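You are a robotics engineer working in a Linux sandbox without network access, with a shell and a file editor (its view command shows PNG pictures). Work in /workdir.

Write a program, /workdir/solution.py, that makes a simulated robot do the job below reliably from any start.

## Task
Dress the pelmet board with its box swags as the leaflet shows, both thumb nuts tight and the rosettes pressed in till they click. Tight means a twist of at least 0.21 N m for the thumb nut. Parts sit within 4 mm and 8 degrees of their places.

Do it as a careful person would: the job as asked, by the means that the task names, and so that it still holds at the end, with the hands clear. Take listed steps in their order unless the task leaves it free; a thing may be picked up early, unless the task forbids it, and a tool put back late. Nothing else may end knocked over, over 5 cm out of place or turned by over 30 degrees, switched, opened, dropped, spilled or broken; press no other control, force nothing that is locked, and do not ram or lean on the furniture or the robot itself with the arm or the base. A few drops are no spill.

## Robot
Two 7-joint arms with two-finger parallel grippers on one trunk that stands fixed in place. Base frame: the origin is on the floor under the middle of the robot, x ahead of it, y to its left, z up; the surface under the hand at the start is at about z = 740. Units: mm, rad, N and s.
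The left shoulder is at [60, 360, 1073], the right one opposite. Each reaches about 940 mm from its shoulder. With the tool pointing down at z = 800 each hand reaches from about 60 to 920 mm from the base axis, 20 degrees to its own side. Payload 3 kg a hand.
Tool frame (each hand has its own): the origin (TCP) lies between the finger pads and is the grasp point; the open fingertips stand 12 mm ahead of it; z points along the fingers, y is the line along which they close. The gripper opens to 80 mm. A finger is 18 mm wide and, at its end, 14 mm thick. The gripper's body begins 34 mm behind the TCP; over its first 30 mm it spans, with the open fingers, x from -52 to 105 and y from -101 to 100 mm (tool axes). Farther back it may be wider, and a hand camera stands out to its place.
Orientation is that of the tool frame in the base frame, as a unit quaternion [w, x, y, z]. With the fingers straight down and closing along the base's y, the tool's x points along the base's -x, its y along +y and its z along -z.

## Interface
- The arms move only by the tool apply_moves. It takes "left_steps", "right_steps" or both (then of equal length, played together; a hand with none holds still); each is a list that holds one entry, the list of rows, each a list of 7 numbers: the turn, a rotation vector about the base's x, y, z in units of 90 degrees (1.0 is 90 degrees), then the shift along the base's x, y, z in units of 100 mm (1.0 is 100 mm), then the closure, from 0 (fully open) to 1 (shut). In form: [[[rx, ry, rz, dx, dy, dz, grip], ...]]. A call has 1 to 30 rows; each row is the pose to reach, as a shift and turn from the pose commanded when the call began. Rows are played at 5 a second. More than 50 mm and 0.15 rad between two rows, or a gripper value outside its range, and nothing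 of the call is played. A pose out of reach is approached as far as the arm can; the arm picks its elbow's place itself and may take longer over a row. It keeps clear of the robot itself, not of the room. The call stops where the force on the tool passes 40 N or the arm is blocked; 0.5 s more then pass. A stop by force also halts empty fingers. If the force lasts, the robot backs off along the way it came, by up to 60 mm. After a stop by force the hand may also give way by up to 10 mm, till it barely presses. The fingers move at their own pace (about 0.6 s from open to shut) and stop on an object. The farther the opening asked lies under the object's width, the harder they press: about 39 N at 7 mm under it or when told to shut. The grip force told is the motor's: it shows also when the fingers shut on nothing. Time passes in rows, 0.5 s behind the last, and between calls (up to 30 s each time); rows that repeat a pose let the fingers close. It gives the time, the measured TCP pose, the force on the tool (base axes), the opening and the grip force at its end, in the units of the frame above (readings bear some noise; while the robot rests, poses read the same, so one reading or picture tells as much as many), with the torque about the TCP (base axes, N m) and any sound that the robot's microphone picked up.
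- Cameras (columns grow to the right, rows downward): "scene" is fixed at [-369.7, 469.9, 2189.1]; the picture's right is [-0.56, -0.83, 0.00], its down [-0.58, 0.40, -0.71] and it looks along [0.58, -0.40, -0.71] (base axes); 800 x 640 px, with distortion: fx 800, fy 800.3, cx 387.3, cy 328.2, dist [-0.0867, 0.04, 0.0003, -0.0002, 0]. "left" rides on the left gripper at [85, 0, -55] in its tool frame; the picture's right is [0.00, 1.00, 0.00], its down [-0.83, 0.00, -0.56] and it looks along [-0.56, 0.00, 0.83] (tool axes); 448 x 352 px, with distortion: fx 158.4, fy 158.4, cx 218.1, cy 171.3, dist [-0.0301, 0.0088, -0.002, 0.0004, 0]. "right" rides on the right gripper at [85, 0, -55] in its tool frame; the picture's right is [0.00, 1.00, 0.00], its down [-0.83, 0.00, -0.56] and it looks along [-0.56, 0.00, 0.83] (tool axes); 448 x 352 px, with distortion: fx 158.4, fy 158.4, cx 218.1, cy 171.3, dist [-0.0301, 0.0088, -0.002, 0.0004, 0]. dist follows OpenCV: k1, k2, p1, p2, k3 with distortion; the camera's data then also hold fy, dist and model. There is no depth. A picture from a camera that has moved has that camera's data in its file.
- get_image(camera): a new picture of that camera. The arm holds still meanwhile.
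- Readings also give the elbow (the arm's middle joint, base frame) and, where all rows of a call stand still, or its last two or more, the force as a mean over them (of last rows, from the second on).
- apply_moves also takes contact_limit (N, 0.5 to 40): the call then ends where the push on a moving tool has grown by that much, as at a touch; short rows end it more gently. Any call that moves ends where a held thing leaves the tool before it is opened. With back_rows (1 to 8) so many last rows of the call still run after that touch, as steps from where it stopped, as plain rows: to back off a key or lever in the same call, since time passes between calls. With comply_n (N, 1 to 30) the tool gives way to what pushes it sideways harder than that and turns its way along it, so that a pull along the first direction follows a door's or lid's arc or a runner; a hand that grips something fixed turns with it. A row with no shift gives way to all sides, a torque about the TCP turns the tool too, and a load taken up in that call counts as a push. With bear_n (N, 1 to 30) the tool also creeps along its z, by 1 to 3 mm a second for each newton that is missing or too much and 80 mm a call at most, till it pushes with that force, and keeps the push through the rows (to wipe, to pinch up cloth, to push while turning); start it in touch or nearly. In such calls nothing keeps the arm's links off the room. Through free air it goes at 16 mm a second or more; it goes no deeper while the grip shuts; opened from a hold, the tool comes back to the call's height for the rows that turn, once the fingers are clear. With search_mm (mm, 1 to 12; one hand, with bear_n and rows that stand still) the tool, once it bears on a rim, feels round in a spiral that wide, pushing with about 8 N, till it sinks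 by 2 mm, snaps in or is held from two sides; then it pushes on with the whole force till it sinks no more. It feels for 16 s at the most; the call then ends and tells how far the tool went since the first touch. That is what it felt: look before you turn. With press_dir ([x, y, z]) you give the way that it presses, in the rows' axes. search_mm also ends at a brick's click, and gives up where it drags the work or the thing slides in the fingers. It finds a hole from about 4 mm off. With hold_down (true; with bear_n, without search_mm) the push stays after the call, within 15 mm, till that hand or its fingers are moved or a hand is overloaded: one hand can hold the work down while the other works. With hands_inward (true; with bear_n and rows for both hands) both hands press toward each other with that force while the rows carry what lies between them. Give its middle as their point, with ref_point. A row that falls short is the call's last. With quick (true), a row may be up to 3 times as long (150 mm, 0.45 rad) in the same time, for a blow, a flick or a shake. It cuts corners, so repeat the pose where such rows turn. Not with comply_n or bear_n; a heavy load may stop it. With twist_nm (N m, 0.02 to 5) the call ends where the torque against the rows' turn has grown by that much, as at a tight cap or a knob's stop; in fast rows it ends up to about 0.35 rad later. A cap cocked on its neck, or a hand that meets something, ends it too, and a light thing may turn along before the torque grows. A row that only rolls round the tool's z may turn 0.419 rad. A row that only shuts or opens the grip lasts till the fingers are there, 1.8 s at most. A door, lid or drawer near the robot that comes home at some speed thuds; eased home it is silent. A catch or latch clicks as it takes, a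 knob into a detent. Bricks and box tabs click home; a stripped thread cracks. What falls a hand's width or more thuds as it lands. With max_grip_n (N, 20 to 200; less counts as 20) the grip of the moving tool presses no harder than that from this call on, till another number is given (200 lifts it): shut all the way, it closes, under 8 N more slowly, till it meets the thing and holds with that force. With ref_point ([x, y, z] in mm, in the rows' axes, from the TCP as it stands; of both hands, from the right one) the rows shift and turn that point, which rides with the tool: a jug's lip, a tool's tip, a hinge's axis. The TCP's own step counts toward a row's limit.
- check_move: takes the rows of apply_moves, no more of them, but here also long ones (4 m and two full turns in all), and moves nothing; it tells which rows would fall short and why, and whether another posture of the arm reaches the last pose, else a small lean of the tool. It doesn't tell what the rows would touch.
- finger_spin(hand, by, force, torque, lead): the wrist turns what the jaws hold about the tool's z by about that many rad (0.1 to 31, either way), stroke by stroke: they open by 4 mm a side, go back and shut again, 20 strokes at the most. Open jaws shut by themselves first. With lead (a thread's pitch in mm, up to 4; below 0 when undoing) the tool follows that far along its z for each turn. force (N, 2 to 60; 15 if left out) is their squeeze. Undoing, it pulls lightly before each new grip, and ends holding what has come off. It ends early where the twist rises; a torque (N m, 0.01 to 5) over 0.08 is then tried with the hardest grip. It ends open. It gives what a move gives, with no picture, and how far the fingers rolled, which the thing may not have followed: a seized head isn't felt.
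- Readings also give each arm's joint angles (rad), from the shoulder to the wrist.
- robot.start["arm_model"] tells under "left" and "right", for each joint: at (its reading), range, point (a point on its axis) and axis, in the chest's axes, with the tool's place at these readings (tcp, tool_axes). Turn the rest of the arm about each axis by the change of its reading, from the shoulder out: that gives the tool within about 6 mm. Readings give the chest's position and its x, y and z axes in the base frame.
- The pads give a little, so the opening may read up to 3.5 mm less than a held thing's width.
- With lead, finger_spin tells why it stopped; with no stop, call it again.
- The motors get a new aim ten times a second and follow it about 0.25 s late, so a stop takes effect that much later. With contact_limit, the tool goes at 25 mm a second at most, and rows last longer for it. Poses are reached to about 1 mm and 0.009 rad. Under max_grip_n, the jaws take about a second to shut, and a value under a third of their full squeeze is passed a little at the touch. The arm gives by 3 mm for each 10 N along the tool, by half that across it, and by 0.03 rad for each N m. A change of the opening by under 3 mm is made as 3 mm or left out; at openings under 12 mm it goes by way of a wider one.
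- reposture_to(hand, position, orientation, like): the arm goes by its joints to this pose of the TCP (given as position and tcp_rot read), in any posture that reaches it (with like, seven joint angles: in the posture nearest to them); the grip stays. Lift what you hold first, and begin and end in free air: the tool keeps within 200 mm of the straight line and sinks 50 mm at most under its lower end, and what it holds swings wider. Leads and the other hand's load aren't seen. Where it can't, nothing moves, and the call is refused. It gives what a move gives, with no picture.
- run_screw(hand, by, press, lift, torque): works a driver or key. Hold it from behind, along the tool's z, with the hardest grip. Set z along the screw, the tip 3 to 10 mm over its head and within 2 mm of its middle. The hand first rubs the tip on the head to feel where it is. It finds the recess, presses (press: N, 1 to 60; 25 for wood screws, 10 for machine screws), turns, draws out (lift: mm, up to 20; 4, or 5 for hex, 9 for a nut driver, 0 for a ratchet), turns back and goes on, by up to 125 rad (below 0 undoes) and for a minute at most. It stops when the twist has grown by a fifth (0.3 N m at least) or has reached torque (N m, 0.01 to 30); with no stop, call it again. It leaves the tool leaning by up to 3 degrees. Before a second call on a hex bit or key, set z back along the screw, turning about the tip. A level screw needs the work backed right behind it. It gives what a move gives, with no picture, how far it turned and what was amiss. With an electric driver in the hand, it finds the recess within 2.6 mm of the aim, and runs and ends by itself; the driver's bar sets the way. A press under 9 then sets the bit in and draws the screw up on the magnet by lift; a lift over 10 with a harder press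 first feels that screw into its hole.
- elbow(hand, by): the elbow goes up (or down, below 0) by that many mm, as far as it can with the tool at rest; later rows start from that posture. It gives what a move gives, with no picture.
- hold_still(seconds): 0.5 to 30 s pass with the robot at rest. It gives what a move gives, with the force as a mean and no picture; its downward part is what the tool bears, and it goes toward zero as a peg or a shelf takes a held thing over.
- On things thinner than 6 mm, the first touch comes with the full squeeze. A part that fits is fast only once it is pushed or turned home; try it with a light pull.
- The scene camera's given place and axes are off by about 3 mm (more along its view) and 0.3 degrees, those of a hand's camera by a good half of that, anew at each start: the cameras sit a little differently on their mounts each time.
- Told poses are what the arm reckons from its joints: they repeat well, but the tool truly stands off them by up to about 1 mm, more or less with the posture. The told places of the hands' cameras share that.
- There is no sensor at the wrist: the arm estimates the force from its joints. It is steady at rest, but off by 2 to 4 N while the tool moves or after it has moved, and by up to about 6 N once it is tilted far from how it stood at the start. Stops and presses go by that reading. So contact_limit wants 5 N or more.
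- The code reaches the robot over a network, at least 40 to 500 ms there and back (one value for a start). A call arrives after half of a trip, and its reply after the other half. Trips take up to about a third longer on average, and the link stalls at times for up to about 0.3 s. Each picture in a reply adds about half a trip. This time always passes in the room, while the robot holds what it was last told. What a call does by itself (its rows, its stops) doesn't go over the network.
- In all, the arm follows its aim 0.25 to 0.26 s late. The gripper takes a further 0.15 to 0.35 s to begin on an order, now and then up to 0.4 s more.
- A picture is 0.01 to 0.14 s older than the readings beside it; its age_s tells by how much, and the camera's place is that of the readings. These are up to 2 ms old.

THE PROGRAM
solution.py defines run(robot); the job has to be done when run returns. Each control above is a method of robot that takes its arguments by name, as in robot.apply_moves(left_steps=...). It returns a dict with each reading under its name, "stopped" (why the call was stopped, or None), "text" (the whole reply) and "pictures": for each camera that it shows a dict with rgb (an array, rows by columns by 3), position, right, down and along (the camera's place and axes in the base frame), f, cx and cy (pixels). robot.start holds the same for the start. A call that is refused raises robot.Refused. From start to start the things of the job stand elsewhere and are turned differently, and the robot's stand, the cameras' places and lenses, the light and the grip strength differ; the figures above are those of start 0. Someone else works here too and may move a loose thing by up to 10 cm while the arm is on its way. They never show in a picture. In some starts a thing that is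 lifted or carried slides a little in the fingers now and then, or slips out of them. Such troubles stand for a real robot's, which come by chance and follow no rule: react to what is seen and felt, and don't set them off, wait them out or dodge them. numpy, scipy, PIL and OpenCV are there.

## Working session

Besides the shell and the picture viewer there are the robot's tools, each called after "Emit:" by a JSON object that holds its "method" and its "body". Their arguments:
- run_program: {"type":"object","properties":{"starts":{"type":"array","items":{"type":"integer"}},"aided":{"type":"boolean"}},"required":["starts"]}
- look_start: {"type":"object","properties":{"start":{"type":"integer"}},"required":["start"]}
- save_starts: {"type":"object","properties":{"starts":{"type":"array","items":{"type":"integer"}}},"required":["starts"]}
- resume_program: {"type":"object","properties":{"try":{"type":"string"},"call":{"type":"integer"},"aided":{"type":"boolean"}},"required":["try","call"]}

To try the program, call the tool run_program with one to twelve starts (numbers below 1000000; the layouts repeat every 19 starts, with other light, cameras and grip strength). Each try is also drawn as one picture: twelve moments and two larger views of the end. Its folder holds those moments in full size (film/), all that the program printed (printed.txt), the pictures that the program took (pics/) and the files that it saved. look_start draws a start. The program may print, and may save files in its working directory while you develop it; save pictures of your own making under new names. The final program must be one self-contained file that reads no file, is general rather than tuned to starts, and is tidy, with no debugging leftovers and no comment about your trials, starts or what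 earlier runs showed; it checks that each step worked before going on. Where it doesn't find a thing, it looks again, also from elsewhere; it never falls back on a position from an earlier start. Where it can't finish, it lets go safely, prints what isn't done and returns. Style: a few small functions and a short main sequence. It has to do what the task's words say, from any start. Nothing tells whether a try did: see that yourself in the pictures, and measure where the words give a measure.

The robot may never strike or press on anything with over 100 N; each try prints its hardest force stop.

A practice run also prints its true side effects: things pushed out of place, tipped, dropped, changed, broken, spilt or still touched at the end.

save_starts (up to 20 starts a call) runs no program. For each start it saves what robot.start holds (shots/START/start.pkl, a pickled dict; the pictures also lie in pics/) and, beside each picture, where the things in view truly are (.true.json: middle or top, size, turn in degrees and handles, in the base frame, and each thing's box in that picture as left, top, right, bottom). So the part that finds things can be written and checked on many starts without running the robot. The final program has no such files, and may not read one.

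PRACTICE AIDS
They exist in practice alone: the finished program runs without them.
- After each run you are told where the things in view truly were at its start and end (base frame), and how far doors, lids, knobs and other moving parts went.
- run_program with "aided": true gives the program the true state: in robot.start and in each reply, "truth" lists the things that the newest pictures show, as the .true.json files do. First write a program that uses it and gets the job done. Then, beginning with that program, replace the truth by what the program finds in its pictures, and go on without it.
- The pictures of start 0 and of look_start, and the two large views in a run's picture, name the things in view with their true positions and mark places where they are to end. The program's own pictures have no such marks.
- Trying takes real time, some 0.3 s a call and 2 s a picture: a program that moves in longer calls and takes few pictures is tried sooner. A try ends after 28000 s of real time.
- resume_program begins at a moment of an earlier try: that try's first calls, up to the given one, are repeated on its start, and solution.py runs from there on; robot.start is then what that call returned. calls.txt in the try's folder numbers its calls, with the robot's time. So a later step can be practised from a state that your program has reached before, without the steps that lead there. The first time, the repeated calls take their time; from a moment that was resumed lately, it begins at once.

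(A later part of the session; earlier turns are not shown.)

```bash
cd /workdir; wc -l src/*.py; cat dev/build.sh; cat src/p6.py
```

```text
   79 src/p1.py
   98 src/p1b.py
  113 src/p2.py
   27 src/p2b.py
  120 src/p2c.py
   95 src/p2d.py
  187 src/p3.py
  264 src/p4.py
  164 src/p5.py
  356 src/p6.py
 1503 total
#!/bin/sh
cd /workdir; cat src/p1.py src/p1b.py src/p2.py src/p2b.py src/p2c.py src/p2d.py src/p3.py src/p4.py src/p5.py src/p6.py > solution.py
for f in "$@"; do cat dev/$f.py >> solution.py; done
python3 -c "import ast;ast.parse(open('/workdir/solution.py').read())" && wc -l solution.py


# ---------------------------------------------------------------- the steps

FRONT_X = -125        # the strip is gripped with its holes this far before the pegs
NUT_ROW_X = -195      # nuts that lie in its way wait this far before the pegs
THREAD_LEAD, THREAD_RUN = 1.25, 7.3
NUT_GRIP, NUT_WIDTH = pose(z=2.3) @ DOWN, 29
TIGHT = 0.4           # N m


def plate_grips(bench, kind):
    """Across the plate's depth, beside the stud that stands behind a swag; or leaning, for a long reach."""
    plate = kind.shape[0].points
    centre, (depth, length, _) = plate[:, 0].mean(), np.ptp(plate, axis=0)
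    aside = 24 if kind is SWAG else 0
    grips = [Grip(arm, pose(centre, aside * arm.side, 5, yaw=-90 * arm.side) @ DOWN, depth) for arm in bench.arms]
    if kind is BELL:
        grips += bench.for_both(pose(centre + 4, 0, 6, yaw=180, pitch=-25) @ DOWN, length)
    return grips


def unrack(bench, kind, lookouts, seat):
    """Takes a swag, tail or bell off its rack and along the front of the board, no higher than it has to go."""
    part, = bench.find(kind, lookouts)
    grip = bench.choose(plate_grips(bench, kind), part, seat)
    part = home_in(grip.arm, kind, part, raised(grip.tool, 45))
    load, side = Load(kind, part, grip), np.sign(bench.local(part)[1])
    if kind is SWAG:
        route = [part @ pose(-6, 0, 25), part @ pose(-6, -190 * side, 25)]
    elif kind is BELL:
        route = [part @ pose(-80, 0, 25), seat @ pose(-70, 0, 10)]
    else:
        route = [part @ pose(-52, 0, 25)]
    load.carry(raised(part, 22), *route)
    return load


def hang(bench, kind, y, lookouts):
    """Hangs a swag, tail or bell on the two pegs around y."""
    def locate(view):
        pegs = fit(view, peg_shape([peg for peg in PEG_YS if abs(peg - y) < 40]), bench.board, FIXED)
        return (pegs.pose if pegs.shares.max() > 0.6 else bench.board) @ pose(0, y, PLATE_SEAT)

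    seat = bench.board @ pose(0, y, PLATE_SEAT)
    before = seat @ pose(-42, 0, 26)
    try:
        load = unrack(bench, kind, lookouts, seat)
        load.carry(before)
    except Lost:
        load = retrieve(bench, kind, plate_grips(bench, kind), before)
    seat = load.put_on(locate, engage=11, span=18)
    load.release()
    check_placed(load.arm, kind, seat)
    bench.placed.append((kind, seat))


def grip_nut(bench, nut, place, near):
    """Grips a nut with the hand turned clear of everything; in a corner leaning, beside a batten by the upper rim."""
    def room(nuts, tool, shallow):
        way_down = [clearance(hand(80), raised(nuts @ tool @ pose(z=-WAY_IN), z), obstacles) for z in range(0, 240, 40)]
        return np.min([clearance(hand(NUT_WIDTH), nuts @ tool, obstacles) + 2 * shallow, *way_down], axis=0)

    arm, obstacles = bench.choose(bench.for_both(NUT_GRIP), nut, place).arm, bench.obstacles(near)[1:]
    for shallow, lean in product((False, True), (0, 12, 24)):
        tool = pose(z=6 * shallow + lean / 15 - 4.7, pitch=-lean) @ pose(z=7) @ DOWN
        nuts = bench.board @ pose(*bench.local(nut)) @ [pose(yaw=yaw) for yaw in sorted(range(-90, 91, 10), key=abs)]
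        free = room(nuts, tool, shallow).clip(0, 8)
        if free.max() > 3:
            try:
                kind, nut = NUT, home_in(arm, NUT, nuts[free.argmax()], tool @ pose(z=-WAY_IN))
            except Lost:
                kind, nut = UPTURNED_NUT, home_in(arm, UPTURNED_NUT, nuts[free.argmax()], tool @ pose(z=-WAY_IN))
            if room(nut[None], tool, shallow) > 1.5:
                return Load(kind, nut, Grip(arm, tool, NUT_WIDTH), touch=shallow)
    raise Trouble('the thumb nut lies out of reach')


def clear_nuts(bench, strip):
    """Moves the nuts out of the way of the strip, and of the hand that draws and grips it."""
    strip_y = bench.local(strip)[1]
    for _ in range(TRIES):
        nuts = bench.find(NUT, TABLE_LOOKOUTS, 2)
        blocking = [nut for nut in nuts if bench.local(nut)[0] < bench.local(strip)[0]
                    and (bench.local(nut)[0] > NUT_ROW_X + 12 or abs(bench.local(nut)[1] - strip_y) < 100)]
        if not blocking:
            return
        nut, y = blocking[0], bench.local(blocking[0])[1]
        near = [(STRIP, strip)] + [(NUT, other) for other in nuts if other is not nut]
        if abs(y) > 150 and not bench.placed:
            near += [(SWAG, swag) for swag in bench.find(SWAG, rack_lookouts(np.sign(y)))]
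        places = [bench.board @ pose(NUT_ROW_X, strip_y + 125 * side, NUT.rest) for side in SIDES]
        place = min(places, key=lambda T: distance(T, nut) + 1000 * any(distance(T, other) < 60 for _, other in near))
        load = grip_nut(bench, nut, place, near)
        load.carry(raised(load.origin, 22), raised(place, 22))
        load.set_down(place)
    raise Trouble('the nuts stay in the way of the strip')


def draw_forward(bench, strip):
    """Hooks the open fingers behind the strip and draws it along its battens."""
    arm, hook, *_ = bench.choose(bench.for_both(pose(13, 0, 9.4, pitch=-35) @ DOWN), strip)
    if bench.placed and clearance(hand(80), (strip @ pose(9, 0, 12) @ hook)[None], bodies(bench.placed)) < 2:
        raise Lost('the strip lies under the drapes')
    arm.open()
    strip = home_in(arm, STRIP, strip, pose(-50, 0, 65) @ DOWN)
    arm.move(strip @ pose(-25, 0, 20) @ hook, stride=20)
    arm.creep(strip @ pose(3, 0, 12) @ hook)
    arm.creep(strip @ pose(9) @ hook)
    end = bench.board @ pose(FRONT_X, bench.local(strip)[1], STRIP.rest)
    try:
        arm.move(end @ pose(5) @ hook, stride=4, contact_limit=20)
    finally:
        arm.move(arm.tool @ inv(hook) @ pose(3, 0, 20) @ hook, stride=10)
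        arm.move(end @ pose(5, 0, 50) @ DOWN)


def level_strip(bench, strip):
    """Takes a strip that has tipped off its battens with a deep grip, and lays it back on them."""
    grip = strip_grip(bench)
    strip = home_in(grip.arm, STRIP, strip, pose(-12, 0, 40) @ grip.tool)
    load = Load(STRIP, strip, grip._replace(tool=raised(grip.tool, -9)))
    place = bench.board @ pose(FRONT_X, np.clip(bench.local(strip)[1], -30, 30), STRIP.rest)
    load.carry(raised(strip, 18), raised(place, 18))
    load.set_down(place)


def free_strip(bench):
    """Brings the strip so far from the board that the hand can grip it under the hung parts."""
    for _ in range(TRIES):
        strip, = bench.find(STRIP, TABLE_LOOKOUTS)
        clear_nuts(bench, strip)
        short = bench.local(strip)[0] - FRONT_X
        if short < -4.5:
            level_strip(bench, strip)
        elif short > 3 or abs(heading(inv(bench.board) @ strip)) > 2.5:
            draw_forward(bench, strip)
        else:
            return strip
    raise Trouble('the strip does not come forward')


def strip_grip(bench):
    """Across the strip, off its middle so that the hand passes beside the bell."""
    grips = [Grip(arm, pose(-13, 60 * arm.side, 3.4, yaw=-90 * arm.side) @ DOWN, 52) for arm in bench.arms]
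    return bench.choose(grips, bench.board @ pose(STUD_X, 0, STRIP_SEAT))


def survey(bench):
    """Finds the board, and measures it as the hand that will lay the strip on its studs sees it."""
    bench.find_board()
    arm, tool, *_ = strip_grip(bench)
    arm.travel(bench.board @ pose(-10, 0, 70) @ tool)
    pegs = fit(arm.look(), peg_shape(PEG_YS), bench.board, FIXED[:5] + (0.5,))
    if np.sum(pegs.shares > 0.7) < 4:
        raise Trouble('the pegs are not to be seen')
    bench.board = pegs.pose


def lay_strip(bench):
    """Threads the strip onto both studs, aiming a little to either side after a miss, and lets it down."""
    seat = bench.board @ pose(STUD_X, 0, STRIP_SEAT)
    aims, before = (seat @ pose(y=y) for y in (0, -1, 1, 0)), seat @ pose(-20, 0, 42)
    try:
        strip, grip = free_strip(bench), strip_grip(bench)
        strip = home_in(grip.arm, STRIP, strip, pose(-12, 0, 40) @ grip.tool)
        load = Load(STRIP, strip, grip)
        load.carry(raised(strip, 22), strip @ pose(-8, 0, 35), seat @ pose(-160, 0, 42), before)
    except Lost:
        load = retrieve(bench, STRIP, [strip_grip(bench)], before)
    load.put_on(lambda view: next(aims), engage=26, span=STUD_Y)
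    load.arm.sink(load.height_over(seat, 0) + 1, force=11)
    load.release()
    check_placed(load.arm, STRIP, seat)
    bench.placed.append((STRIP, seat))


def see_strip(bench, view):
    """The pose of the strip on its studs."""
    strip = fit(view, strip_shape(stud=13.5), bench.board @ pose(STUD_X, 0, STRIP_SEAT), FIXED[:5] + (0.3,))
    if strip.shares[0] < 0.4:
        raise Trouble('the strip is not to be seen on the board')
    return strip.pose


def topple_nut(bench):
    """Pushes a nut that stands on its rim over onto its hub."""
    nut, = bench.find(STANDING_NUT, TABLE_LOOKOUTS)
    start, end = stroke = np.array([bench.board @ pose(*bench.local(nut @ pose(x, 0, 17))) @ DOWN for x in (-28, 8)])
    if clearance(hand(0), stroke, bench.obstacles()).min() < 0:
        raise Trouble('the thumb nut stands out of reach')
    arm = bench.choose(bench.for_both(DOWN), nut).arm
    arm.travel(raised(start, 30))
    arm.open(0)
    arm.creep(start)
    arm.creep(end)


def loose_nuts(bench):
    """The nuts on the table, or else on top of the strip, or else one that had to be laid flat."""
    with suppress(Lost):
        return bench.find(NUT, [*TABLE_LOOKOUTS, *rack_lookouts(1, -1)], 2 - bench.count(NUT))
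    for side in SIDES:
        view = bench.look_out(-20, side * STUD_Y)
        fits = search(view, NUT.shape, raised(bench.board, STRIP_SEAT + NUT_SEAT), (-30, 60), (-240, 240), [0])
        if nuts := [nut.pose for nut in fits if is_a(NUT, view, nut) and all(distance(nut.pose, T) > 20 for _, T in bench.placed)]:
            return nuts
    topple_nut(bench)
    return bench.find(NUT, TABLE_LOOKOUTS)


def turn_over(bench, load):
    """Passes an upturned nut to the other hand, which takes it from the other face and crosswise."""
    load.kind, load.held = NUT, load.held @ pose(z=-15, pitch=180, yaw=90)
    load.grip = load.grip._replace(tool=inv(load.held))
    return hand_over(load, Grip(bench.other(load.arm), NUT_GRIP, NUT_WIDTH), bench.placed)


def take_nut(bench, place):
    """Brings a nut to a place over the board, by way of the bare table. There it mends an awkward grip."""
    for _ in range(TRIES):
        nut, *others = sorted(loose_nuts(bench), key=lambda T: bench.local(T)[0])
        load = grip_nut(bench, nut, place, [(NUT, other) for other in others])
        _, y, z = bench.local(nut)
        bare = bench.board @ pose(-150, y.clip(-60, 60), NUT.rest)
        first, aloft = load.origin @ load.grip.tool @ pose(z=-WAY_IN) @ inv(load.grip.tool), z > 0 or abs(y) > 200
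        foot = at_height(first, place[2, 3]) if aloft else raised(bare, 30)
        load.carry(first, foot)
        if load.kind is UPTURNED_NUT:
            load.carry(at_height(foot, SWING_Z))
            load = turn_over(bench, load)
            load.swing(at_height(bare, SWING_Z))
        elif aloft or np.allclose(load.grip.tool, NUT_GRIP):
            load.carry(at_height(foot, place[2, 3]), place)
            return load
        load.set_down(bare)
    raise Trouble('the thumb nut cannot be gripped squarely')


def set_nut(bench, side):
    """Slips a nut over the plain end of a stud."""
    start = pose(0, side * STUD_Y, NUT_SEAT + THREAD_RUN)
    load = take_nut(bench, bench.board @ pose(STUD_X, 0, STRIP_SEAT + 28) @ start)
    seat = load.put_on(lambda view: see_strip(bench, view) @ start, engage=6)
    load.release()
    check_placed(load.arm, NUT, seat)
    bench.placed.append((NUT, raised(seat, -THREAD_RUN)))


def tighten(bench, side):
    """Spins the nut down its stud, stroke by stroke, till the wrist feels it tight."""
    seat = bench.board @ pose(STUD_X, side * STUD_Y, STRIP_SEAT + NUT_SEAT)
    arm = bench.choose(bench.for_both(NUT_GRIP), seat).arm
    arm.open(46)
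    arm.travel(raised(seat @ NUT_GRIP, 50))
    view = arm.look()
    nut = max((fit(view, NUT.shape, raised(seat, height), SEATED) for height in (0, THREAD_RUN)),
              key=lambda found: found.shares.mean())
    if not is_a(NUT, view, nut):
        raise Trouble('the thumb nut is not on its stud')
    axis = bench.board @ pose(*bench.local(nut.pose)) @ NUT_GRIP
    arm.creep(axis)
    for _ in range(6):
        stopped = arm.call('finger_spin', hand=arm.name, by=31, lead=THREAD_LEAD, torque=TIGHT, force=15)
        arm.closure = 1 - arm.opening / 80
        if stopped:
            break
        arm.move(at_height(axis, arm.tool[2, 3]))
    check_placed(arm, NUT, seat)
    if 'torque' not in str(stopped):
        raise Trouble('the thumb nut does not get tight')


def set_rosette(bench, side):
    """Takes a rosette by its arm and sets its peg into a square hole of the strip."""
    socket = pose(SOCKET_X, side * SOCKET_Y, ROSETTE_SEAT)
    seat = bench.board @ pose(STUD_X, 0, STRIP_SEAT) @ socket
    before = seat @ pose(-10, -30 * side, 40)
    grips = [grip for lean in (0, -6) for grip in bench.for_both(pose(1.8, 0, -2.8, pitch=lean) @ pose(z=12) @ DOWN, 12.2)]
    try:
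        part = max(bench.find(ROSETTE, rack_lookouts(-1, 1), 2 - bench.count(ROSETTE)), key=lambda T: distance(T, bench.board))
        grip = bench.choose(grips, part, seat)
        load = Load(ROSETTE, home_in(grip.arm, ROSETTE, part, raised(grip.tool, 50)), grip, touch=True)
        slant = [at_height(part @ pose(-way, -way * np.sign(bench.local(part)[1])), before[2, 3]) for way in (110, 170)]
        load.carry(raised(part, 22), raised(part, 80), *slant, before @ pose(-115), before)
    except Lost:
        load = retrieve(bench, ROSETTE, bench.for_both(pose(-29, 0, 1) @ DOWN, 12.2), before)
    bench.sounds.clear()
    seat = load.put_on(lambda view: see_strip(bench, view) @ socket, engage=10)
    load.release()
    check_placed(load.arm, ROSETTE, seat)
    bench.placed.append((ROSETTE, seat))


def press_rosette(bench, side):
    """Presses on the rosette's arm with the shut fingertips, ever harder, till it clicks."""
    if bench.clicked():
        return
    seat = bench.board @ pose(STUD_X + SOCKET_X, side * SOCKET_Y, STRIP_SEAT + ROSETTE_SEAT)
    arm, tips, *_ = bench.choose(bench.for_both(pose(z=12) @ DOWN), seat)
    arm.travel(raised(seat @ tips, 30))
    arm.open(0)
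    arm.creep(raised(seat @ tips, 7))
    arm.sink(10, force=5)
    for force in (12, 18, 27):
        if not bench.clicked():
            arm.bear(force)
    check_placed(arm, ROSETTE, seat)
    if not bench.clicked():
        raise Trouble('the rosette does not click in')


def attempt(step, bench, *arguments):
    """Does a step. Where that goes wrong, it puts down what is held and begins anew."""
    for tries_left in reversed(range(TRIES + 2)):
        try:
            return step(bench, *arguments)
        except Trouble as trouble:
            print(f'{trouble}; {tries_left} more tries')
            for arm in bench.arms:
                if arm.load:
                    with suppress(Trouble):
                        arm.load.put_back(bench.board)
            if not tries_left:
                raise


STEPS = [('finding the board', survey),
         ('drawing the strip forward', free_strip),
         ('the left swag', hang, SWAG, SWAG_Y, rack_lookouts(1)),
         ('the right swag', hang, SWAG, -SWAG_Y, rack_lookouts(-1)),
         ('the bell', hang, BELL, 0, rack_lookouts(1, -1)),
         ('the left tail', hang, TAILS[1], TAIL_Y, rack_lookouts(1)),
         ('the right tail', hang, TAILS[-1], -TAIL_Y, rack_lookouts(-1)),
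         ('the cover strip', lay_strip),
         ('the right thumb nut', set_nut, -1),
         ('tightening it', tighten, -1),
         ('the left thumb nut', set_nut, 1),
         ('tightening it', tighten, 1),
         ('the left rosette', set_rosette, 1),
         ('pressing it in', press_rosette, 1),
         ('the right rosette', set_rosette, -1),
         ('pressing it in', press_rosette, -1)]


def run(robot):
    bench = Bench(robot)
    for number, (_, step, *arguments) in enumerate(STEPS):
        try:
            attempt(step, bench, *arguments)
        except (Trouble, robot.Refused) as trouble:
            print(f'Gave up: {trouble}. Not done:', ', '.join(name for name, *_ in STEPS[number:]))
            break
    for arm in bench.arms:
        with suppress(Trouble, robot.Refused):
            arm.park()
```

```bash
cd /workdir; cat src/p4.py
```

```text
# ---------------------------------------------------------------- the bench

TRIES = 4
TABLE_LOOKOUTS = (-130, 0), (-130, 110), (-130, -110), (-60, 0)

Grip = namedtuple('Grip', 'arm tool width loose', defaults=[False])    # tool: its pose in the frame of the part


def rack_lookouts(*sides):
    return [(x, side * y) for x, y in ((-60, 400), (-130, 330), (-40, 520)) for side in sides]


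class Bench:
    """Both arms, what is known of the things on the bench, and the search for stored parts."""

    def __init__(self, robot):
        self.sounds = []
        self.arms = [Arm(robot, name, self.sounds) for name in ('right', 'left')]
        self.board, self.racks, self.placed = None, [], []

    def local(self, T):
        return (inv(self.board) @ T)[:3, 3]

    def count(self, kind):
        return sum(other is kind for other, _ in self.placed)

    def clicked(self):
        return any('snap' in sound for sound in self.sounds)

    def other(self, arm):
        return self.arms[arm is self.arms[0]]

    def obstacles(self, parts=()):
        """The solids of the bench, of the parts in place and of further parts, each a kind and a pose."""
        return [carry(self.board, solid) for solid in FIXTURES] + self.racks + bodies([*self.placed, *parts])

    def for_both(self, tool, width=0):
        return [Grip(arm, tool, width) for arm in self.arms]

    def choose(self, grips, *places):
        """The first of the nearer arm's grips that reaches all places easily. The other arm makes way."""
        def effort(grip):
            return (max(EASY_REACH, *(grip.arm.stretch(T @ grip.tool) for T in places)),
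                    max(norm(T[:3, 3] - grip.arm.shoulder) for T in places))

        grip = min(grips, key=effort)
        self.other(grip.arm).park()
        return grip

    def look_from(self, place):
        arm = self.choose(self.for_both(DOWN), place).arm
        arm.open()
        arm.travel(place @ DOWN)
        return arm.look()

    def first_views(self):
        yield from [arm.view() for arm in self.arms]
        for yaw in (0, -45, 45, -90, 90):
            yield self.look_from(pose(yaw=yaw) @ pose(520, 0, SAFE_Z + 140))

    def find_board(self):
        """Finds the long red strip from afar, then the row of pegs behind it."""
        level = pose(z=LEDGE_Z + STRIP.rest)
        for view in self.first_views():
            strip = search(view, STRIP.shape[:1], level, (-200, 900), (-900, 900), np.arange(-90, 90, 3), cell=5)[0]
            if strip.shares[0] < 0.7:
                continue
            near = at_height(strip.pose, LEDGE_Z)
            if near[:2, 0] @ near[:2, 3] < 0:
                near = near @ pose(-26, yaw=180)
            for x in (30, -30):
                view = self.look_from(near @ pose(x, 0, 130))
                pegs = search(view, peg_shape(PEG_YS), near, (-40, 260), (-160, 160), np.arange(-30, 31))[0]
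                if pegs.shares.mean() > 0.7:
                    self.board = pegs.pose
                    return
        raise Trouble('the board is not to be seen')

    def look_out(self, x, y):
        return self.look_from(self.board @ pose(x, y, 150 if abs(y) > 250 else 110))

    def spot(self, kind, view, y):
        """Poses of the stored parts of a kind that a view from that far along the board shows."""
        area = ((-260, -25), (y - 300, y + 300)) if abs(y) < 250 else ((-300, 150), np.sign(y) * np.r_[250, 700])
        fits = search(view, kind.shape, raised(self.board, kind.rest), *area, kind.yaws)
        found = [part.pose for part in fits if is_a(kind, view, part)][:1 if kind is STRIP else 2]
        self.racks += [carry(part, solid) for part in found for solid in kind.rack]
        return found

    def find(self, kind, lookouts, count=1):
        """Poses of the stored parts of a kind; looks from one place after another till it sees enough."""
        found = []
        for x, y in lookouts:
            found = max(self.spot(kind, self.look_out(x, y), y), found, key=len)
            if len(found) >= count:
                break
        if not found:
            raise Lost(f'no {kind.name} is to be seen')
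        return found[:count]


def bodies(parts):
    return [carry(T, solid) for kind, T in parts for solid in kind.body]


def is_a(kind, view, part):
    """Whether a fit is good. From above, a tail looks much like the bell, and wood much like brass."""
    outline, (rim, *marks) = kind.shape[0], part.shares
    if kind is BELL and fit(view, TAILS[1].shape, part.pose, LYING).shares[0] > rim:
        return False
    if outline.colour == 'gold' and view.tint(carry(part.pose, [0.7 * outline.points]), 'gilt').mean() < 0.5:
        return False
    if kind is STRIP or kind is STANDING_NUT:
        return rim > 0.5
    return rim > 0.45 and rim + (np.mean(marks) - 0.1 if kind is ROSETTE else min(marks)) > 1.15


def home_in(arm, kind, part, stand):
    """Looks at a part from close by (stand: the tool's pose in its frame) till it is seen to lie still."""
    arm.travel(part @ stand)
    for _ in range(TRIES):
        view = arm.look()
        close = fit(view, kind.shape, part, LYING)
        if not is_a(kind, view, close):
            break
        if distance(close.pose, part) < 4:
            return close.pose
        part = close.pose
        arm.creep(part @ stand)
    raise Lost(f'the {kind.name} is not where it was')


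def check_placed(arm, kind, seat):
    """Rises from a part that it has let go, and sees whether that sits in its place."""
    arm.move(raised(arm.tool, 45), stride=15)
    placed = fit(arm.look(), kind.shape, seat, SEATED)
    if placed.shares[:3].mean() < 0.45 or distance(placed.pose, seat) > 3:
        raise Trouble(f'the {kind.name} does not sit in its place')


# ---------------------------------------------------------------- a part in the hand

SLIDES = [pose()] + [slide for side in SIDES for slide in (
    pose(pitch=6 * side), pose(5 * side), pose(z=5 * side), pose(pitch=12 * side), pose(yaw=6 * side))]


class Load:
    """Grips a part from close by. It then knows how that lies in the fingers, and the way it has come."""

    def __init__(self, kind, part, grip, touch=False):
        self.kind, self.origin, self.route, self.grip = kind, part, [], grip
        self.arm, self.held = grip.arm, inv(grip.tool)
        self.arm.open(grip.width + PLAY)
        self.arm.creep(raised(self.goal(part), 6 * touch))
        if touch:
            self.arm.sink(12, force=5)
        self.held[::2, 3] = (inv(self.arm.tool) @ part)[::2, 3]
        self.arm.open(0)
        self.arm.load = self
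        if not self.in_fingers():
            self.release(PLAY)
            self.arm.move(self.arm.tool @ pose(z=-WAY_IN), stride=15)
            raise Lost(f'the fingers missed the {kind.name}')

    def in_fingers(self):
        width = self.grip.width
        least = 1 if self.grip.loose else width / 3 if self.kind is ROSETTE else 0.75 * width - 4
        return least < self.arm.opening < width + 8

    def squeezed(self):
        """The part as it is in the fingers: the soft rosette gives."""
        squash = min(self.arm.opening / self.grip.width, 1) if self.kind is ROSETTE else 1
        change = inv(self.held) @ np.diag([1, squash, 1, 1]) @ self.held
        return self.kind._replace(shape=moved(change, self.kind.shape), body=[carry(change, solid) for solid in self.kind.body])

    def goal(self, place):
        """The tool's pose that brings the part to a place."""
        return place @ inv(self.held)

    def carry(self, *places, **options):
        """Takes the part along a route, the first leg slowly."""
        for place in places:
            self.arm.move(self.goal(place), stride=35 if self.route else 5, **options)
            self.route.append(place)

    def swing(self, place):
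        """Turns the part over in free air, from where there is no straight way back."""
        self.arm.swing(self.goal(place))
        self.origin, self.route = None, [place]

    def release(self, play=9):
        self.arm.load = None
        self.arm.open(max(self.grip.width, self.arm.opening) + play)

    def set_down(self, place):
        self.arm.move(raised(self.goal(place), 16), stride=10, contact_limit=10)
        self.let_go()

    def let_go(self):
        self.arm.sink(29)
        self.release()
        self.arm.move(self.arm.tool @ pose(z=-30), stride=15)

    def put_back(self, board):
        """Takes the part back the way it came, or else lays it where the table is bare."""
        if not self.in_fingers():
            return self.release()
        for place in reversed(self.route):
            self.arm.move(self.goal(place), stride=25)
        if self.origin is not None:
            return self.set_down(self.origin)
        beside_racks = pose(-70, 530 * self.arm.side, 280, yaw=65 * self.arm.side) @ pose(pitch=-35)
        over = board @ (pose(-130, 0, 280) if self.kind.cloth is None else beside_racks) @ DOWN
        self.arm.swing(over)
        with suppress(Trouble):
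            self.arm.creep(raised(over, TABLE_Z - 250))
        self.release()

    def measure(self, view):
        """Sees how the part lies in the fingers now. A hint of a slide is trusted less than the grip."""
        tool, shape, fits = self.arm.tool, moved(self.held, self.squeezed().shape), []
        for slide in SLIDES if self.in_fingers() else ():
            fits.append(fit(view, shape, tool @ slide, HELD))
            best = max(fits, key=lambda found: found.shares.sum())
            rim, *marks = best.shares
            if rim > 0.4 and rim + max(marks) > 1.3 or rim + sum(marks) > (1.35 if self.kind is ROSETTE else 1.75):
                slide = norm(carry(best.pose, shape[0].points) - carry(tool, shape[0].points), axis=1).max()
                if slide < 2.5 and self.kind is not STRIP:
                    best = fit(view, shape, tool, FIRM)
                self.held = inv(tool) @ best.pose @ self.held
                return
        raise Trouble(f'the {self.kind.name} is no longer as it was gripped')

    def height_over(self, seat, span):
        """Of the higher one of two points a span to either side of the origin."""
        return carry(inv(seat) @ self.arm.tool @ self.held, box([0], (-span, span)))[:, 2].max()

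    def put_on(self, locate, engage, span=0):
        """Measures part and seat from the route's end and lowers the part, which engages that far over its seat."""
        arm = self.arm
        for _ in range(TRIES):
            view = arm.look()
            self.measure(view)
            seat = locate(view)
            arm.move(raised(self.goal(seat), engage + 8), stride=10, contact_limit=10)
            arm.move(raised(self.goal(seat), engage + 3), stride=3)
            arm.settle(raised(self.goal(seat), engage + 3), 4 + 1.5 * span)
            if self.lower(seat, engage, span):
                return seat
            arm.move(raised(self.goal(seat), engage + 12), stride=5)
            arm.move(self.goal(self.route[-1]), stride=15)
        raise Trouble(f'the {self.kind.name} does not go on')

    def lower(self, seat, engage, span):
        """Lowers the part, feeling round for the way where it rests on a rim. Returns whether it went on."""
        level = engage - 7 if self.kind is STRIP else -3
        self.arm.sink(self.height_over(seat, 0) - level, force=11)
        if self.kind is not STRIP and self.height_over(seat, 0) > 3.5:
            self.arm.bear(8, search_mm=3)
        if span:
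            self.measure(self.arm.look())
        return self.height_over(seat, span) < max(level, 0) + 3.5
```

```bash
cd /workdir; cat src/p5.py; cat src/p3.py
```

```text
# ---------------------------------------------------------------- fallen parts

SWING_Z = SAFE_Z + 150    # parts are turned over at this height
PAD_PLANE = twist((0, 0, 0, 90, 0, 0))
OPEN_X = -140             # midway between the drapes and the table's edge
WAYS_OUT = (0, 0, 10), (-25, 0, 10), (-50, 0, 0), (-50, 0, 25), (-90, 0, 15), (-45, 45, 10), (-45, -45, 10), (-130, 0, 15)


def sight(view, kind, parts):
    """A view with its clues to a part, given the other parts that are known."""
    return view, clues(view, kind, bodies(parts))


def close_stands(bench, spot, obstacles):
    """Places for a look at a spot from the front and from either side, as low as the hand can safely go."""
    for aside in (0, -120, 120):
        way_down = bench.board @ [pose(min(spot[0], -120), spot[1] + aside, z) for z in range(130, -130, -20)]
        free = (clearance(hand(80), way_down @ DOWN, obstacles) > 14) & (way_down[:, 2, 3] > bench.board[2, 3] + spot[2] + 50)
        yield way_down[max(np.cumprod(free).sum() - 2, 0)]


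def find_fallen(bench, kind, side):
    """Looks along the whole bench for a part that may lie any way. Returns its pose, the sights and all other parts."""
    views, parts = [], [*bench.placed, (LEAFLET, bench.board)]
    taken = [kind.name] + [other.name for other, _ in parts]
    for y in (400, 110, -110, -400):
        views.append(bench.look_out(-130 if abs(y) < 250 else -100, y))
        stored = (STRIP, NUT) if abs(y) < 250 else (SWAG, BELL, TAILS[np.sign(y)], ROSETTE)
        parts += [(other, T) for other in stored if other.name not in taken or side * y < -250 or other is ROSETTE
                  for T in bench.spot(other, views[-1], y)]
    sights = [sight(view, kind, parts) for view in views]
    spots = carry(bench.board, box(range(-240, 120, 10), range(-620, 620, 10), np.arange(TABLE_Z, 50, 10)))
    part, _ = match(sights, kind, guesses(sights, kind, spots), bench.obstacles(parts))
    for stand in close_stands(bench, bench.local(part @ pose(*middle(kind))), bench.obstacles([*parts, (kind, part)])):
        with suppress(Trouble):
            sights.append(sight(bench.look_from(stand), kind, parts))
    part, quality = match(sights, kind, np.r_[turns(kind, part), guesses(sights, kind, spots)], bench.obstacles(parts))
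    if quality < 0.22:
        raise Trouble(f'the {kind.name} is not to be found on the bench')
    return part, sights, parts


def way_in(part, route, grip):
    """Where the tool goes, from high up to just before the grip."""
    return [route[2] @ grip.tool] + [T @ grip.tool @ pose(z=-WAY_IN) for T in (route[1], part)]


def way_out(bench, kind, part, grip, obstacles, margin, outs=WAYS_OUT):
    """A route that draws a part out of its corner and lifts it clear of everything; or None."""
    tool = part @ grip.tool
    for back, out in product((20, 8), outs @ bench.board[:3, :3].T):
        first = pose(*-back * tool[:3, 2]) @ part
        route = [first, pose(*out) @ first, pose(*out[:2], SWING_Z - tool[2, 3]) @ first]
        way = np.array([pose(*out * share) @ first for share in (0, 0.3, 0.6)] + [raised(route[1], z) for z in range(0, 250, 20)])
        room = clearance(kind.body, way, obstacles)
        if room.min() > -5 and room[4:].min() > 10 and clearance(hand(grip.width), way @ grip.tool, obstacles).min() > margin:
            return route if grip.arm.reaches(*way_in(part, route, grip), tool) else None


def meeting(*grips):
    """A pose of the part at which both arms reach their grips, coming down from either side; or None."""
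    right, left = [grip.tool for grip in sorted(grips, key=lambda grip: grip.arm.side)]
    half = np.arccos(np.clip(left[:3, 2] @ right[:3, 2], -1, 1)) / 2
    ways = [(0, -side * np.sin(half), -np.cos(half)) for side in SIDES] + [(0, 0, 0.01)]
    for pitch in (-20, -45, 5) if half > 0.4 else ():
        turn = Rotation.align_vectors(ways, [left[:3, 2], right[:3, 2], right[:3, 0] + 0.9 * left[:3, 0]])[0]
        place = pose(610, 0, SWING_Z, pitch=pitch) @ framed((0, 0, 0), turn.as_matrix().T) @ pose(*-(left + right)[:3, 3] / 2)
        if all(grip.arm.reaches(place @ grip.tool @ pose(z=-130), place @ grip.tool) for grip in grips):
            return place


def plan(bench, kind, part, goals, obstacles):
    """Grips that lead to one of the goal grips, by turns of either arm, and the way out for the first of them."""
    def room(beside):
        return clearance(hand(widths), tools, [carry(beside.tool, solid) for solid in hand(beside.width)])

    def best(arm, merits, count):
        return [Grip(arm, tools[i], widths[i]) for i in np.argsort(-merits)[:count] if merits[i] > 0]

    def chains(margin):
        yield from ([goal] for goal in goals if clearance(hand(goal.width), (part @ goal.tool)[None], obstacles) > margin)
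        picks = (free > margin) * (upright > 0.3) * (free.clip(None, 10) + 10 * upright + 6 * firm)
        for goal in goals:
            yield from ([pick, goal] for pick in best(bench.other(goal.arm), picks * (room(goal) > 6), 12))
        for goal in goals:
            for pick in best(goal.arm, picks, 12):
                between = (np.minimum(room(goal), room(pick)) - 6) * firm * (widths + 20)
                yield from ([pick, grip, goal] for grip in best(bench.other(goal.arm), between, 6))

    tools, widths, firm = square_grips(kind)
    free, upright = clearance(hand(widths), part @ tools, obstacles), -(part @ tools)[:, 2, 2]
    for margin in (4, 1):
        for chain in chains(margin):
            if chain[0].arm.reaches(part @ chain[0].tool) and all(meeting(*pair) is not None for pair in zip(chain, chain[1:])):
                if route := way_out(bench, kind, part, chain[0], obstacles, margin):
                    return chain, route
    into_the_open = box([OPEN_X - bench.local(part @ pose(*middle(kind)))[0]], (0, -50, 50), (5, 25))
    nearer_first = sorted(bench.arms, key=lambda arm: norm(part[:3, 3] - arm.shoulder))
    for (tool, width), arm in product(loose_grips(kind, part, obstacles), nearer_first):
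        if route := way_out(bench, kind, part, Grip(arm, tool, width, True), obstacles, 1, into_the_open):
            return [Grip(arm, tool, width, True)], route
    raise Trouble(f'the {kind.name} lies out of reach')


def hand_over(load, grip, parts):
    """Passes a part to the other hand."""
    place, giver = meeting(load.grip, grip), load.arm
    load.swing(place)
    grip.arm.open()
    grip.arm.swing(place @ grip.tool @ pose(z=-130))
    try:
        views = [giver.look(), grip.arm.look()]
        grip.arm.move(place @ grip.tool @ pose(z=-WAY_IN), stride=15)
        views.append(grip.arm.look())
        for view in views[1:]:
            view.in_front += views[0].in_front
        place = recheck(load.squeezed(), place, [sight(view, load.kind, parts) for view in views], giver.tool @ PAD_PLANE)
        close = fit(views[-1], load.squeezed().shape, place, SHAKY)
        if grip.tool[2, 2] < -0.8 and is_a(load.kind, views[-1], close):
            place = close.pose
        grip.arm.creep(place @ grip.tool @ pose(z=-WAY_IN))
        taken = Load(load.kind, place, grip)
        taken.origin = None
        load.release()
    finally:
        idle = grip.arm if giver.load else giver
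        idle.open()
        idle.move(idle.tool @ pose(z=-130), stride=15)
        idle.park()
    return taken


def retrieve(bench, kind, goals, place):
    """Takes up a fallen part, passes it from hand to hand till one of the goal grips has it, and brings it to a place."""
    part, sights, parts = find_fallen(bench, kind, np.sign(round(bench.local(place)[1])))
    over = at_height(place @ pose(-90), SWING_Z)
    goals = [goal for goal in goals if goal.arm.reaches(over @ goal.tool, place @ goal.tool)] or [bench.choose(goals, place)]
    (pick, *further), route = plan(bench, kind, part, goals, bench.obstacles(parts))
    arm = pick.arm
    bench.other(arm).park()
    arm.open()
    arm.rise()
    way = way_in(part, route, pick)
    arm.swing(way[0])
    try:
        for goal in way[1:]:
            arm.move(goal, stride=15, contact_limit=15)
        sights = sights[-2:] + [sight(arm.look(), kind, parts)]
        load = Load(kind, recheck(kind, part, sights, pose(*carry(part, middle(kind))[0])), pick)
    except Trouble:
        for goal in reversed(way):
            arm.move(goal, stride=15)
        raise
    load.carry(*route[:2 if pick.loose else 3], contact_limit=20)
    if pick.loose:
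        load.let_go()
        raise Trouble(f'the {kind.name} had to be drawn out of a corner')
    for grip in further:
        load = hand_over(load, grip, parts)
    load.swing(over)
    load.carry(place)
    return load


# ---------------------------------------------------------------- arms

DOWN = np.diag([-1.0, 1.0, -1.0, 1.0])    # fingers down, closing along y, the camera nearest the robot
SAFE_Z = LEDGE_Z + 110                    # from here up, hand and load clear everything on the bench
NEAREST, EASY_REACH = 320, 700
GIVE = 0.3                                # mm that the arm yields for each newton


class Trouble(Exception):
    """A step did not work."""


class Lost(Trouble):
    """A part does not lie as it was stored."""


class Arm:
    """One arm with its gripper and camera."""

    def __init__(self, robot, name, sounds):
        self.robot, self.name, self.side, self.sounds = robot, name, 1 if name == 'left' else -1, sounds
        start = robot.start
        self.model, self.chest = start['arm_model'][name], framed(start['chest position'], start['chest axes'])
        self.shoulder, self.tip = carry(self.chest, self.model['point'])[0], framed(self.model['tcp'], self.model['tool_axes'])
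        self.closure, self.load, self.wary, self.eye_errors = 0.0, None, False, []
        self.read(start)
        self.picture = start['pictures'][name]
        self.mount = inv(camera_pose(self.picture)) @ self.tool

    def read(self, reply):
        self.reply, self.opening, self.angles = reply, reply[self.name + '_opening'], reply[self.name + '_joint angles']
        self.tool = pose(*reply[self.name + '_position'])
        self.tool[:3, :3] = Rotation.from_quat(np.roll(reply[self.name + '_tcp_rot'], -1)).as_matrix()
        self.sounds.append(str(reply.get('heard')))

    def call(self, control, **arguments):
        self.read(getattr(self.robot, control)(**arguments))
        return self.reply.get('stopped')

    def stretch(self, goal):
        """How far the wrist has to be from the shoulder for this pose of the tool."""
        wrist = goal[:3, 3] - 207 * goal[:3, 2] - self.shoulder
        along = wrist @ goal[:3, 2]
        return np.hypot(norm(wrist - along * goal[:3, 2]) - 88, along)

    def tool_at(self, angles):
        T = self.chest
        for point, axis, turn in zip(self.model['point'], self.model['axis'], angles - self.model['at']):
            joint = np.eye(4)
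            joint[:3, :3] = cv2.Rodrigues(turn * np.array(axis))[0]
            joint[:3, 3] = point - joint[:3, :3] @ point
            T = T @ joint
        return T @ self.tip

    def posture(self, goal, last=None):
        """Joint angles that reach a pose with ease, close to the last ones if these are given; or None."""
        def miss(angles):
            return np.r_[((self.tool_at(angles) - goal)[:3] * (50, 50, 50, 1)).ravel(), 0.3 * (angles - home)[:6]]

        home, (low, high) = self.model['at'], np.transpose(self.model['range'])
        for seed in [last] if last else [home[:6] + [roll] for roll in (-2.2, 0.6)]:
            if 235 < self.stretch(goal) < EASY_REACH + 10:
                found = least_squares(miss, seed, bounds=(low + 0.2, high - 0.2), max_nfev=40)
                if norm(found.fun[:12]) < 0.5 and abs(found.x[2]) < 1 and not (last and abs(found.x - last).max() > 1.1):
                    return found.x.tolist()

    def reaches(self, *goals):
        """Whether it can go from one of the poses to the next without changing its posture much."""
        angles = None
        return all(angles := self.posture(goal, angles) for goal in goals)

    def view(self):
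        """The last picture. The open pads in it show how the camera really sits."""
        if self.opening > 79.5:
            plain, along = View(self.picture), np.array(self.picture['along'])
            seeds = [pose(*depth * along) @ self.tool @ pose(*self.eye_error()) for depth in (0, -6, 6, -12, 12)]
            pads = max((fit(plain, OPEN_PADS, seed, SHIFTED) for seed in seeds), key=lambda found: found.shares.sum())
            if pads.shares.min() > 0.45:
                self.eye_errors.append((inv(self.tool) @ pads.pose)[:3, 3])
        pads = [carry(self.tool, finger) for finger in fingers(self.opening)]
        return View(self.picture, -self.tool[:3, :3] @ self.eye_error(), pads)

    def eye_error(self):
        return np.median(self.eye_errors, axis=0) if self.eye_errors else np.zeros(3)

    def look(self):
        self.picture = self.robot.get_image(camera=self.name)['pictures'][self.name]
        self.tool = camera_pose(self.picture) @ self.mount
        return self.view()

    def shift(self, shift=(0, 0, 0), turn=(0, 0, 0), rows=1, **options):
        """One straight move from the commanded pose; returns why it was stopped, if it was."""
        whole = np.r_[np.divide(turn, 90), np.divide(shift, 100)]
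        path = [(whole * min(row / rows, 1)).tolist() + [self.closure] for row in range(1, rows + 2)]
        return self.call('apply_moves', **{self.name + '_steps': [path]}, **options)

    def move(self, goal, stride=40, **options):
        """Goes straight to a pose. Once it has run into something, it always feels its way."""
        if self.wary:
            options.setdefault('contact_limit', 20)
        for _ in range(2):
            shift, turn = gap(self.tool, goal)
            rows = int(max(norm(shift) / stride, norm(turn) / 7)) + 1
            legs = rows // 29 + 1
            for _ in range(legs):
                if stopped := self.shift(shift / legs, turn / legs, rows // legs + (legs > 1), **options):
                    self.wary |= 'passed its limit' in stopped
                    raise Trouble(stopped.split(';')[0])
            if distance(self.tool, goal) < 6:
                return
        raise Trouble(f'the {self.name} hand cannot reach')

    def swing(self, goal):
        """Goes by the joints, a stretch at a time, through free air to a pose that may be turned any way."""
        start, end = self.angles, self.posture(goal)
        if not end:
            return self.move(goal)
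        lowest = min(self.tool[2, 3], goal[2, 3])
        path = np.linspace(start, end, int(abs(np.subtract(end, start)).max()) + 2)[1:]
        for angles, T in zip(path, [*map(self.tool_at, path[:-1]), goal]):
            T = raised(T, max(lowest - T[2, 3], 0))
            turn = np.roll(Rotation.from_matrix(T[:3, :3]).as_quat(), 1)
            try:
                stopped = self.call('reposture_to', hand=self.name, position=T[:3, 3].tolist(),
                                    orientation=turn.tolist(), like=angles.tolist())
            except self.robot.Refused:
                stopped = self.move(T)
            if stopped:
                raise Trouble(stopped.split(';')[0])

    def creep(self, goal):
        """A slow move close to things, which ends at a touch."""
        self.move(goal, stride=5, contact_limit=10)

    def settle(self, goal, lever=30):
        """Takes out the last half millimetre, also for points a lever's length from the fingers."""
        for _ in range(10):
            shift, turn = gap(self.tool, goal)
            if norm(shift[:2]) + lever * abs(np.radians(turn[2])) < 0.45:
                return
            self.shift(shift / 2, turn / 2)

    def sink(self, depth, force=7):
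        """Goes down till it touches."""
        return self.shift((0, 0, -depth), rows=min(round(depth), 29), contact_limit=force)

    def bear(self, force, **options):
        """Presses straight down, then eases off."""
        if not self.shift(rows=8, bear_n=force, press_dir=[0, 0, -1], **options):
            self.shift((0, 0, force * GIVE))

    def travel(self, goal):
        """Goes up, across and down. A half turn goes the way that keeps the camera on the arm's own side."""
        self.rise()
        over = self.above(goal)
        if self.tool[2, 2] > -0.8 or abs(self.angles[2]) > 1.3:
            self.swing(raised(over, 60))
        elif norm(gap(self.tool, over)[1]) > 135:
            self.move(self.tool @ pose(yaw=self.side * (90 if self.camera_is_near() else -90)))
        self.move(over)
        if distance(over, goal) > 0:
            self.move(goal, stride=30, contact_limit=20)

    def above(self, T):
        """The pose at a safe height over this one, and far enough from the shoulder for the elbow to fold."""
        out = T[:2, 3] - self.shoulder[:2]
        return pose(*out * max(NEAREST / norm(out) - 1, 0), max(SAFE_Z - T[2, 3], 0)) @ T

    def camera_is_near(self):
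        return self.tool[:2, 0] @ (self.tool[:2, 3] - self.shoulder[:2]) < 0

    def rise(self):
        if self.tool[2, 3] < SAFE_Z - 5:
            self.move(self.above(self.tool))

    def park(self):
        goal = pose(*self.shoulder + (340, 200 * self.side, 110)) @ DOWN
        if distance(self.tool, goal) > 10:
            self.travel(goal)

    def open(self, opening=80):
        closure = max(1 - opening / 80, 0.0)
        if closure != self.closure:
            self.closure = closure
            self.shift()
```

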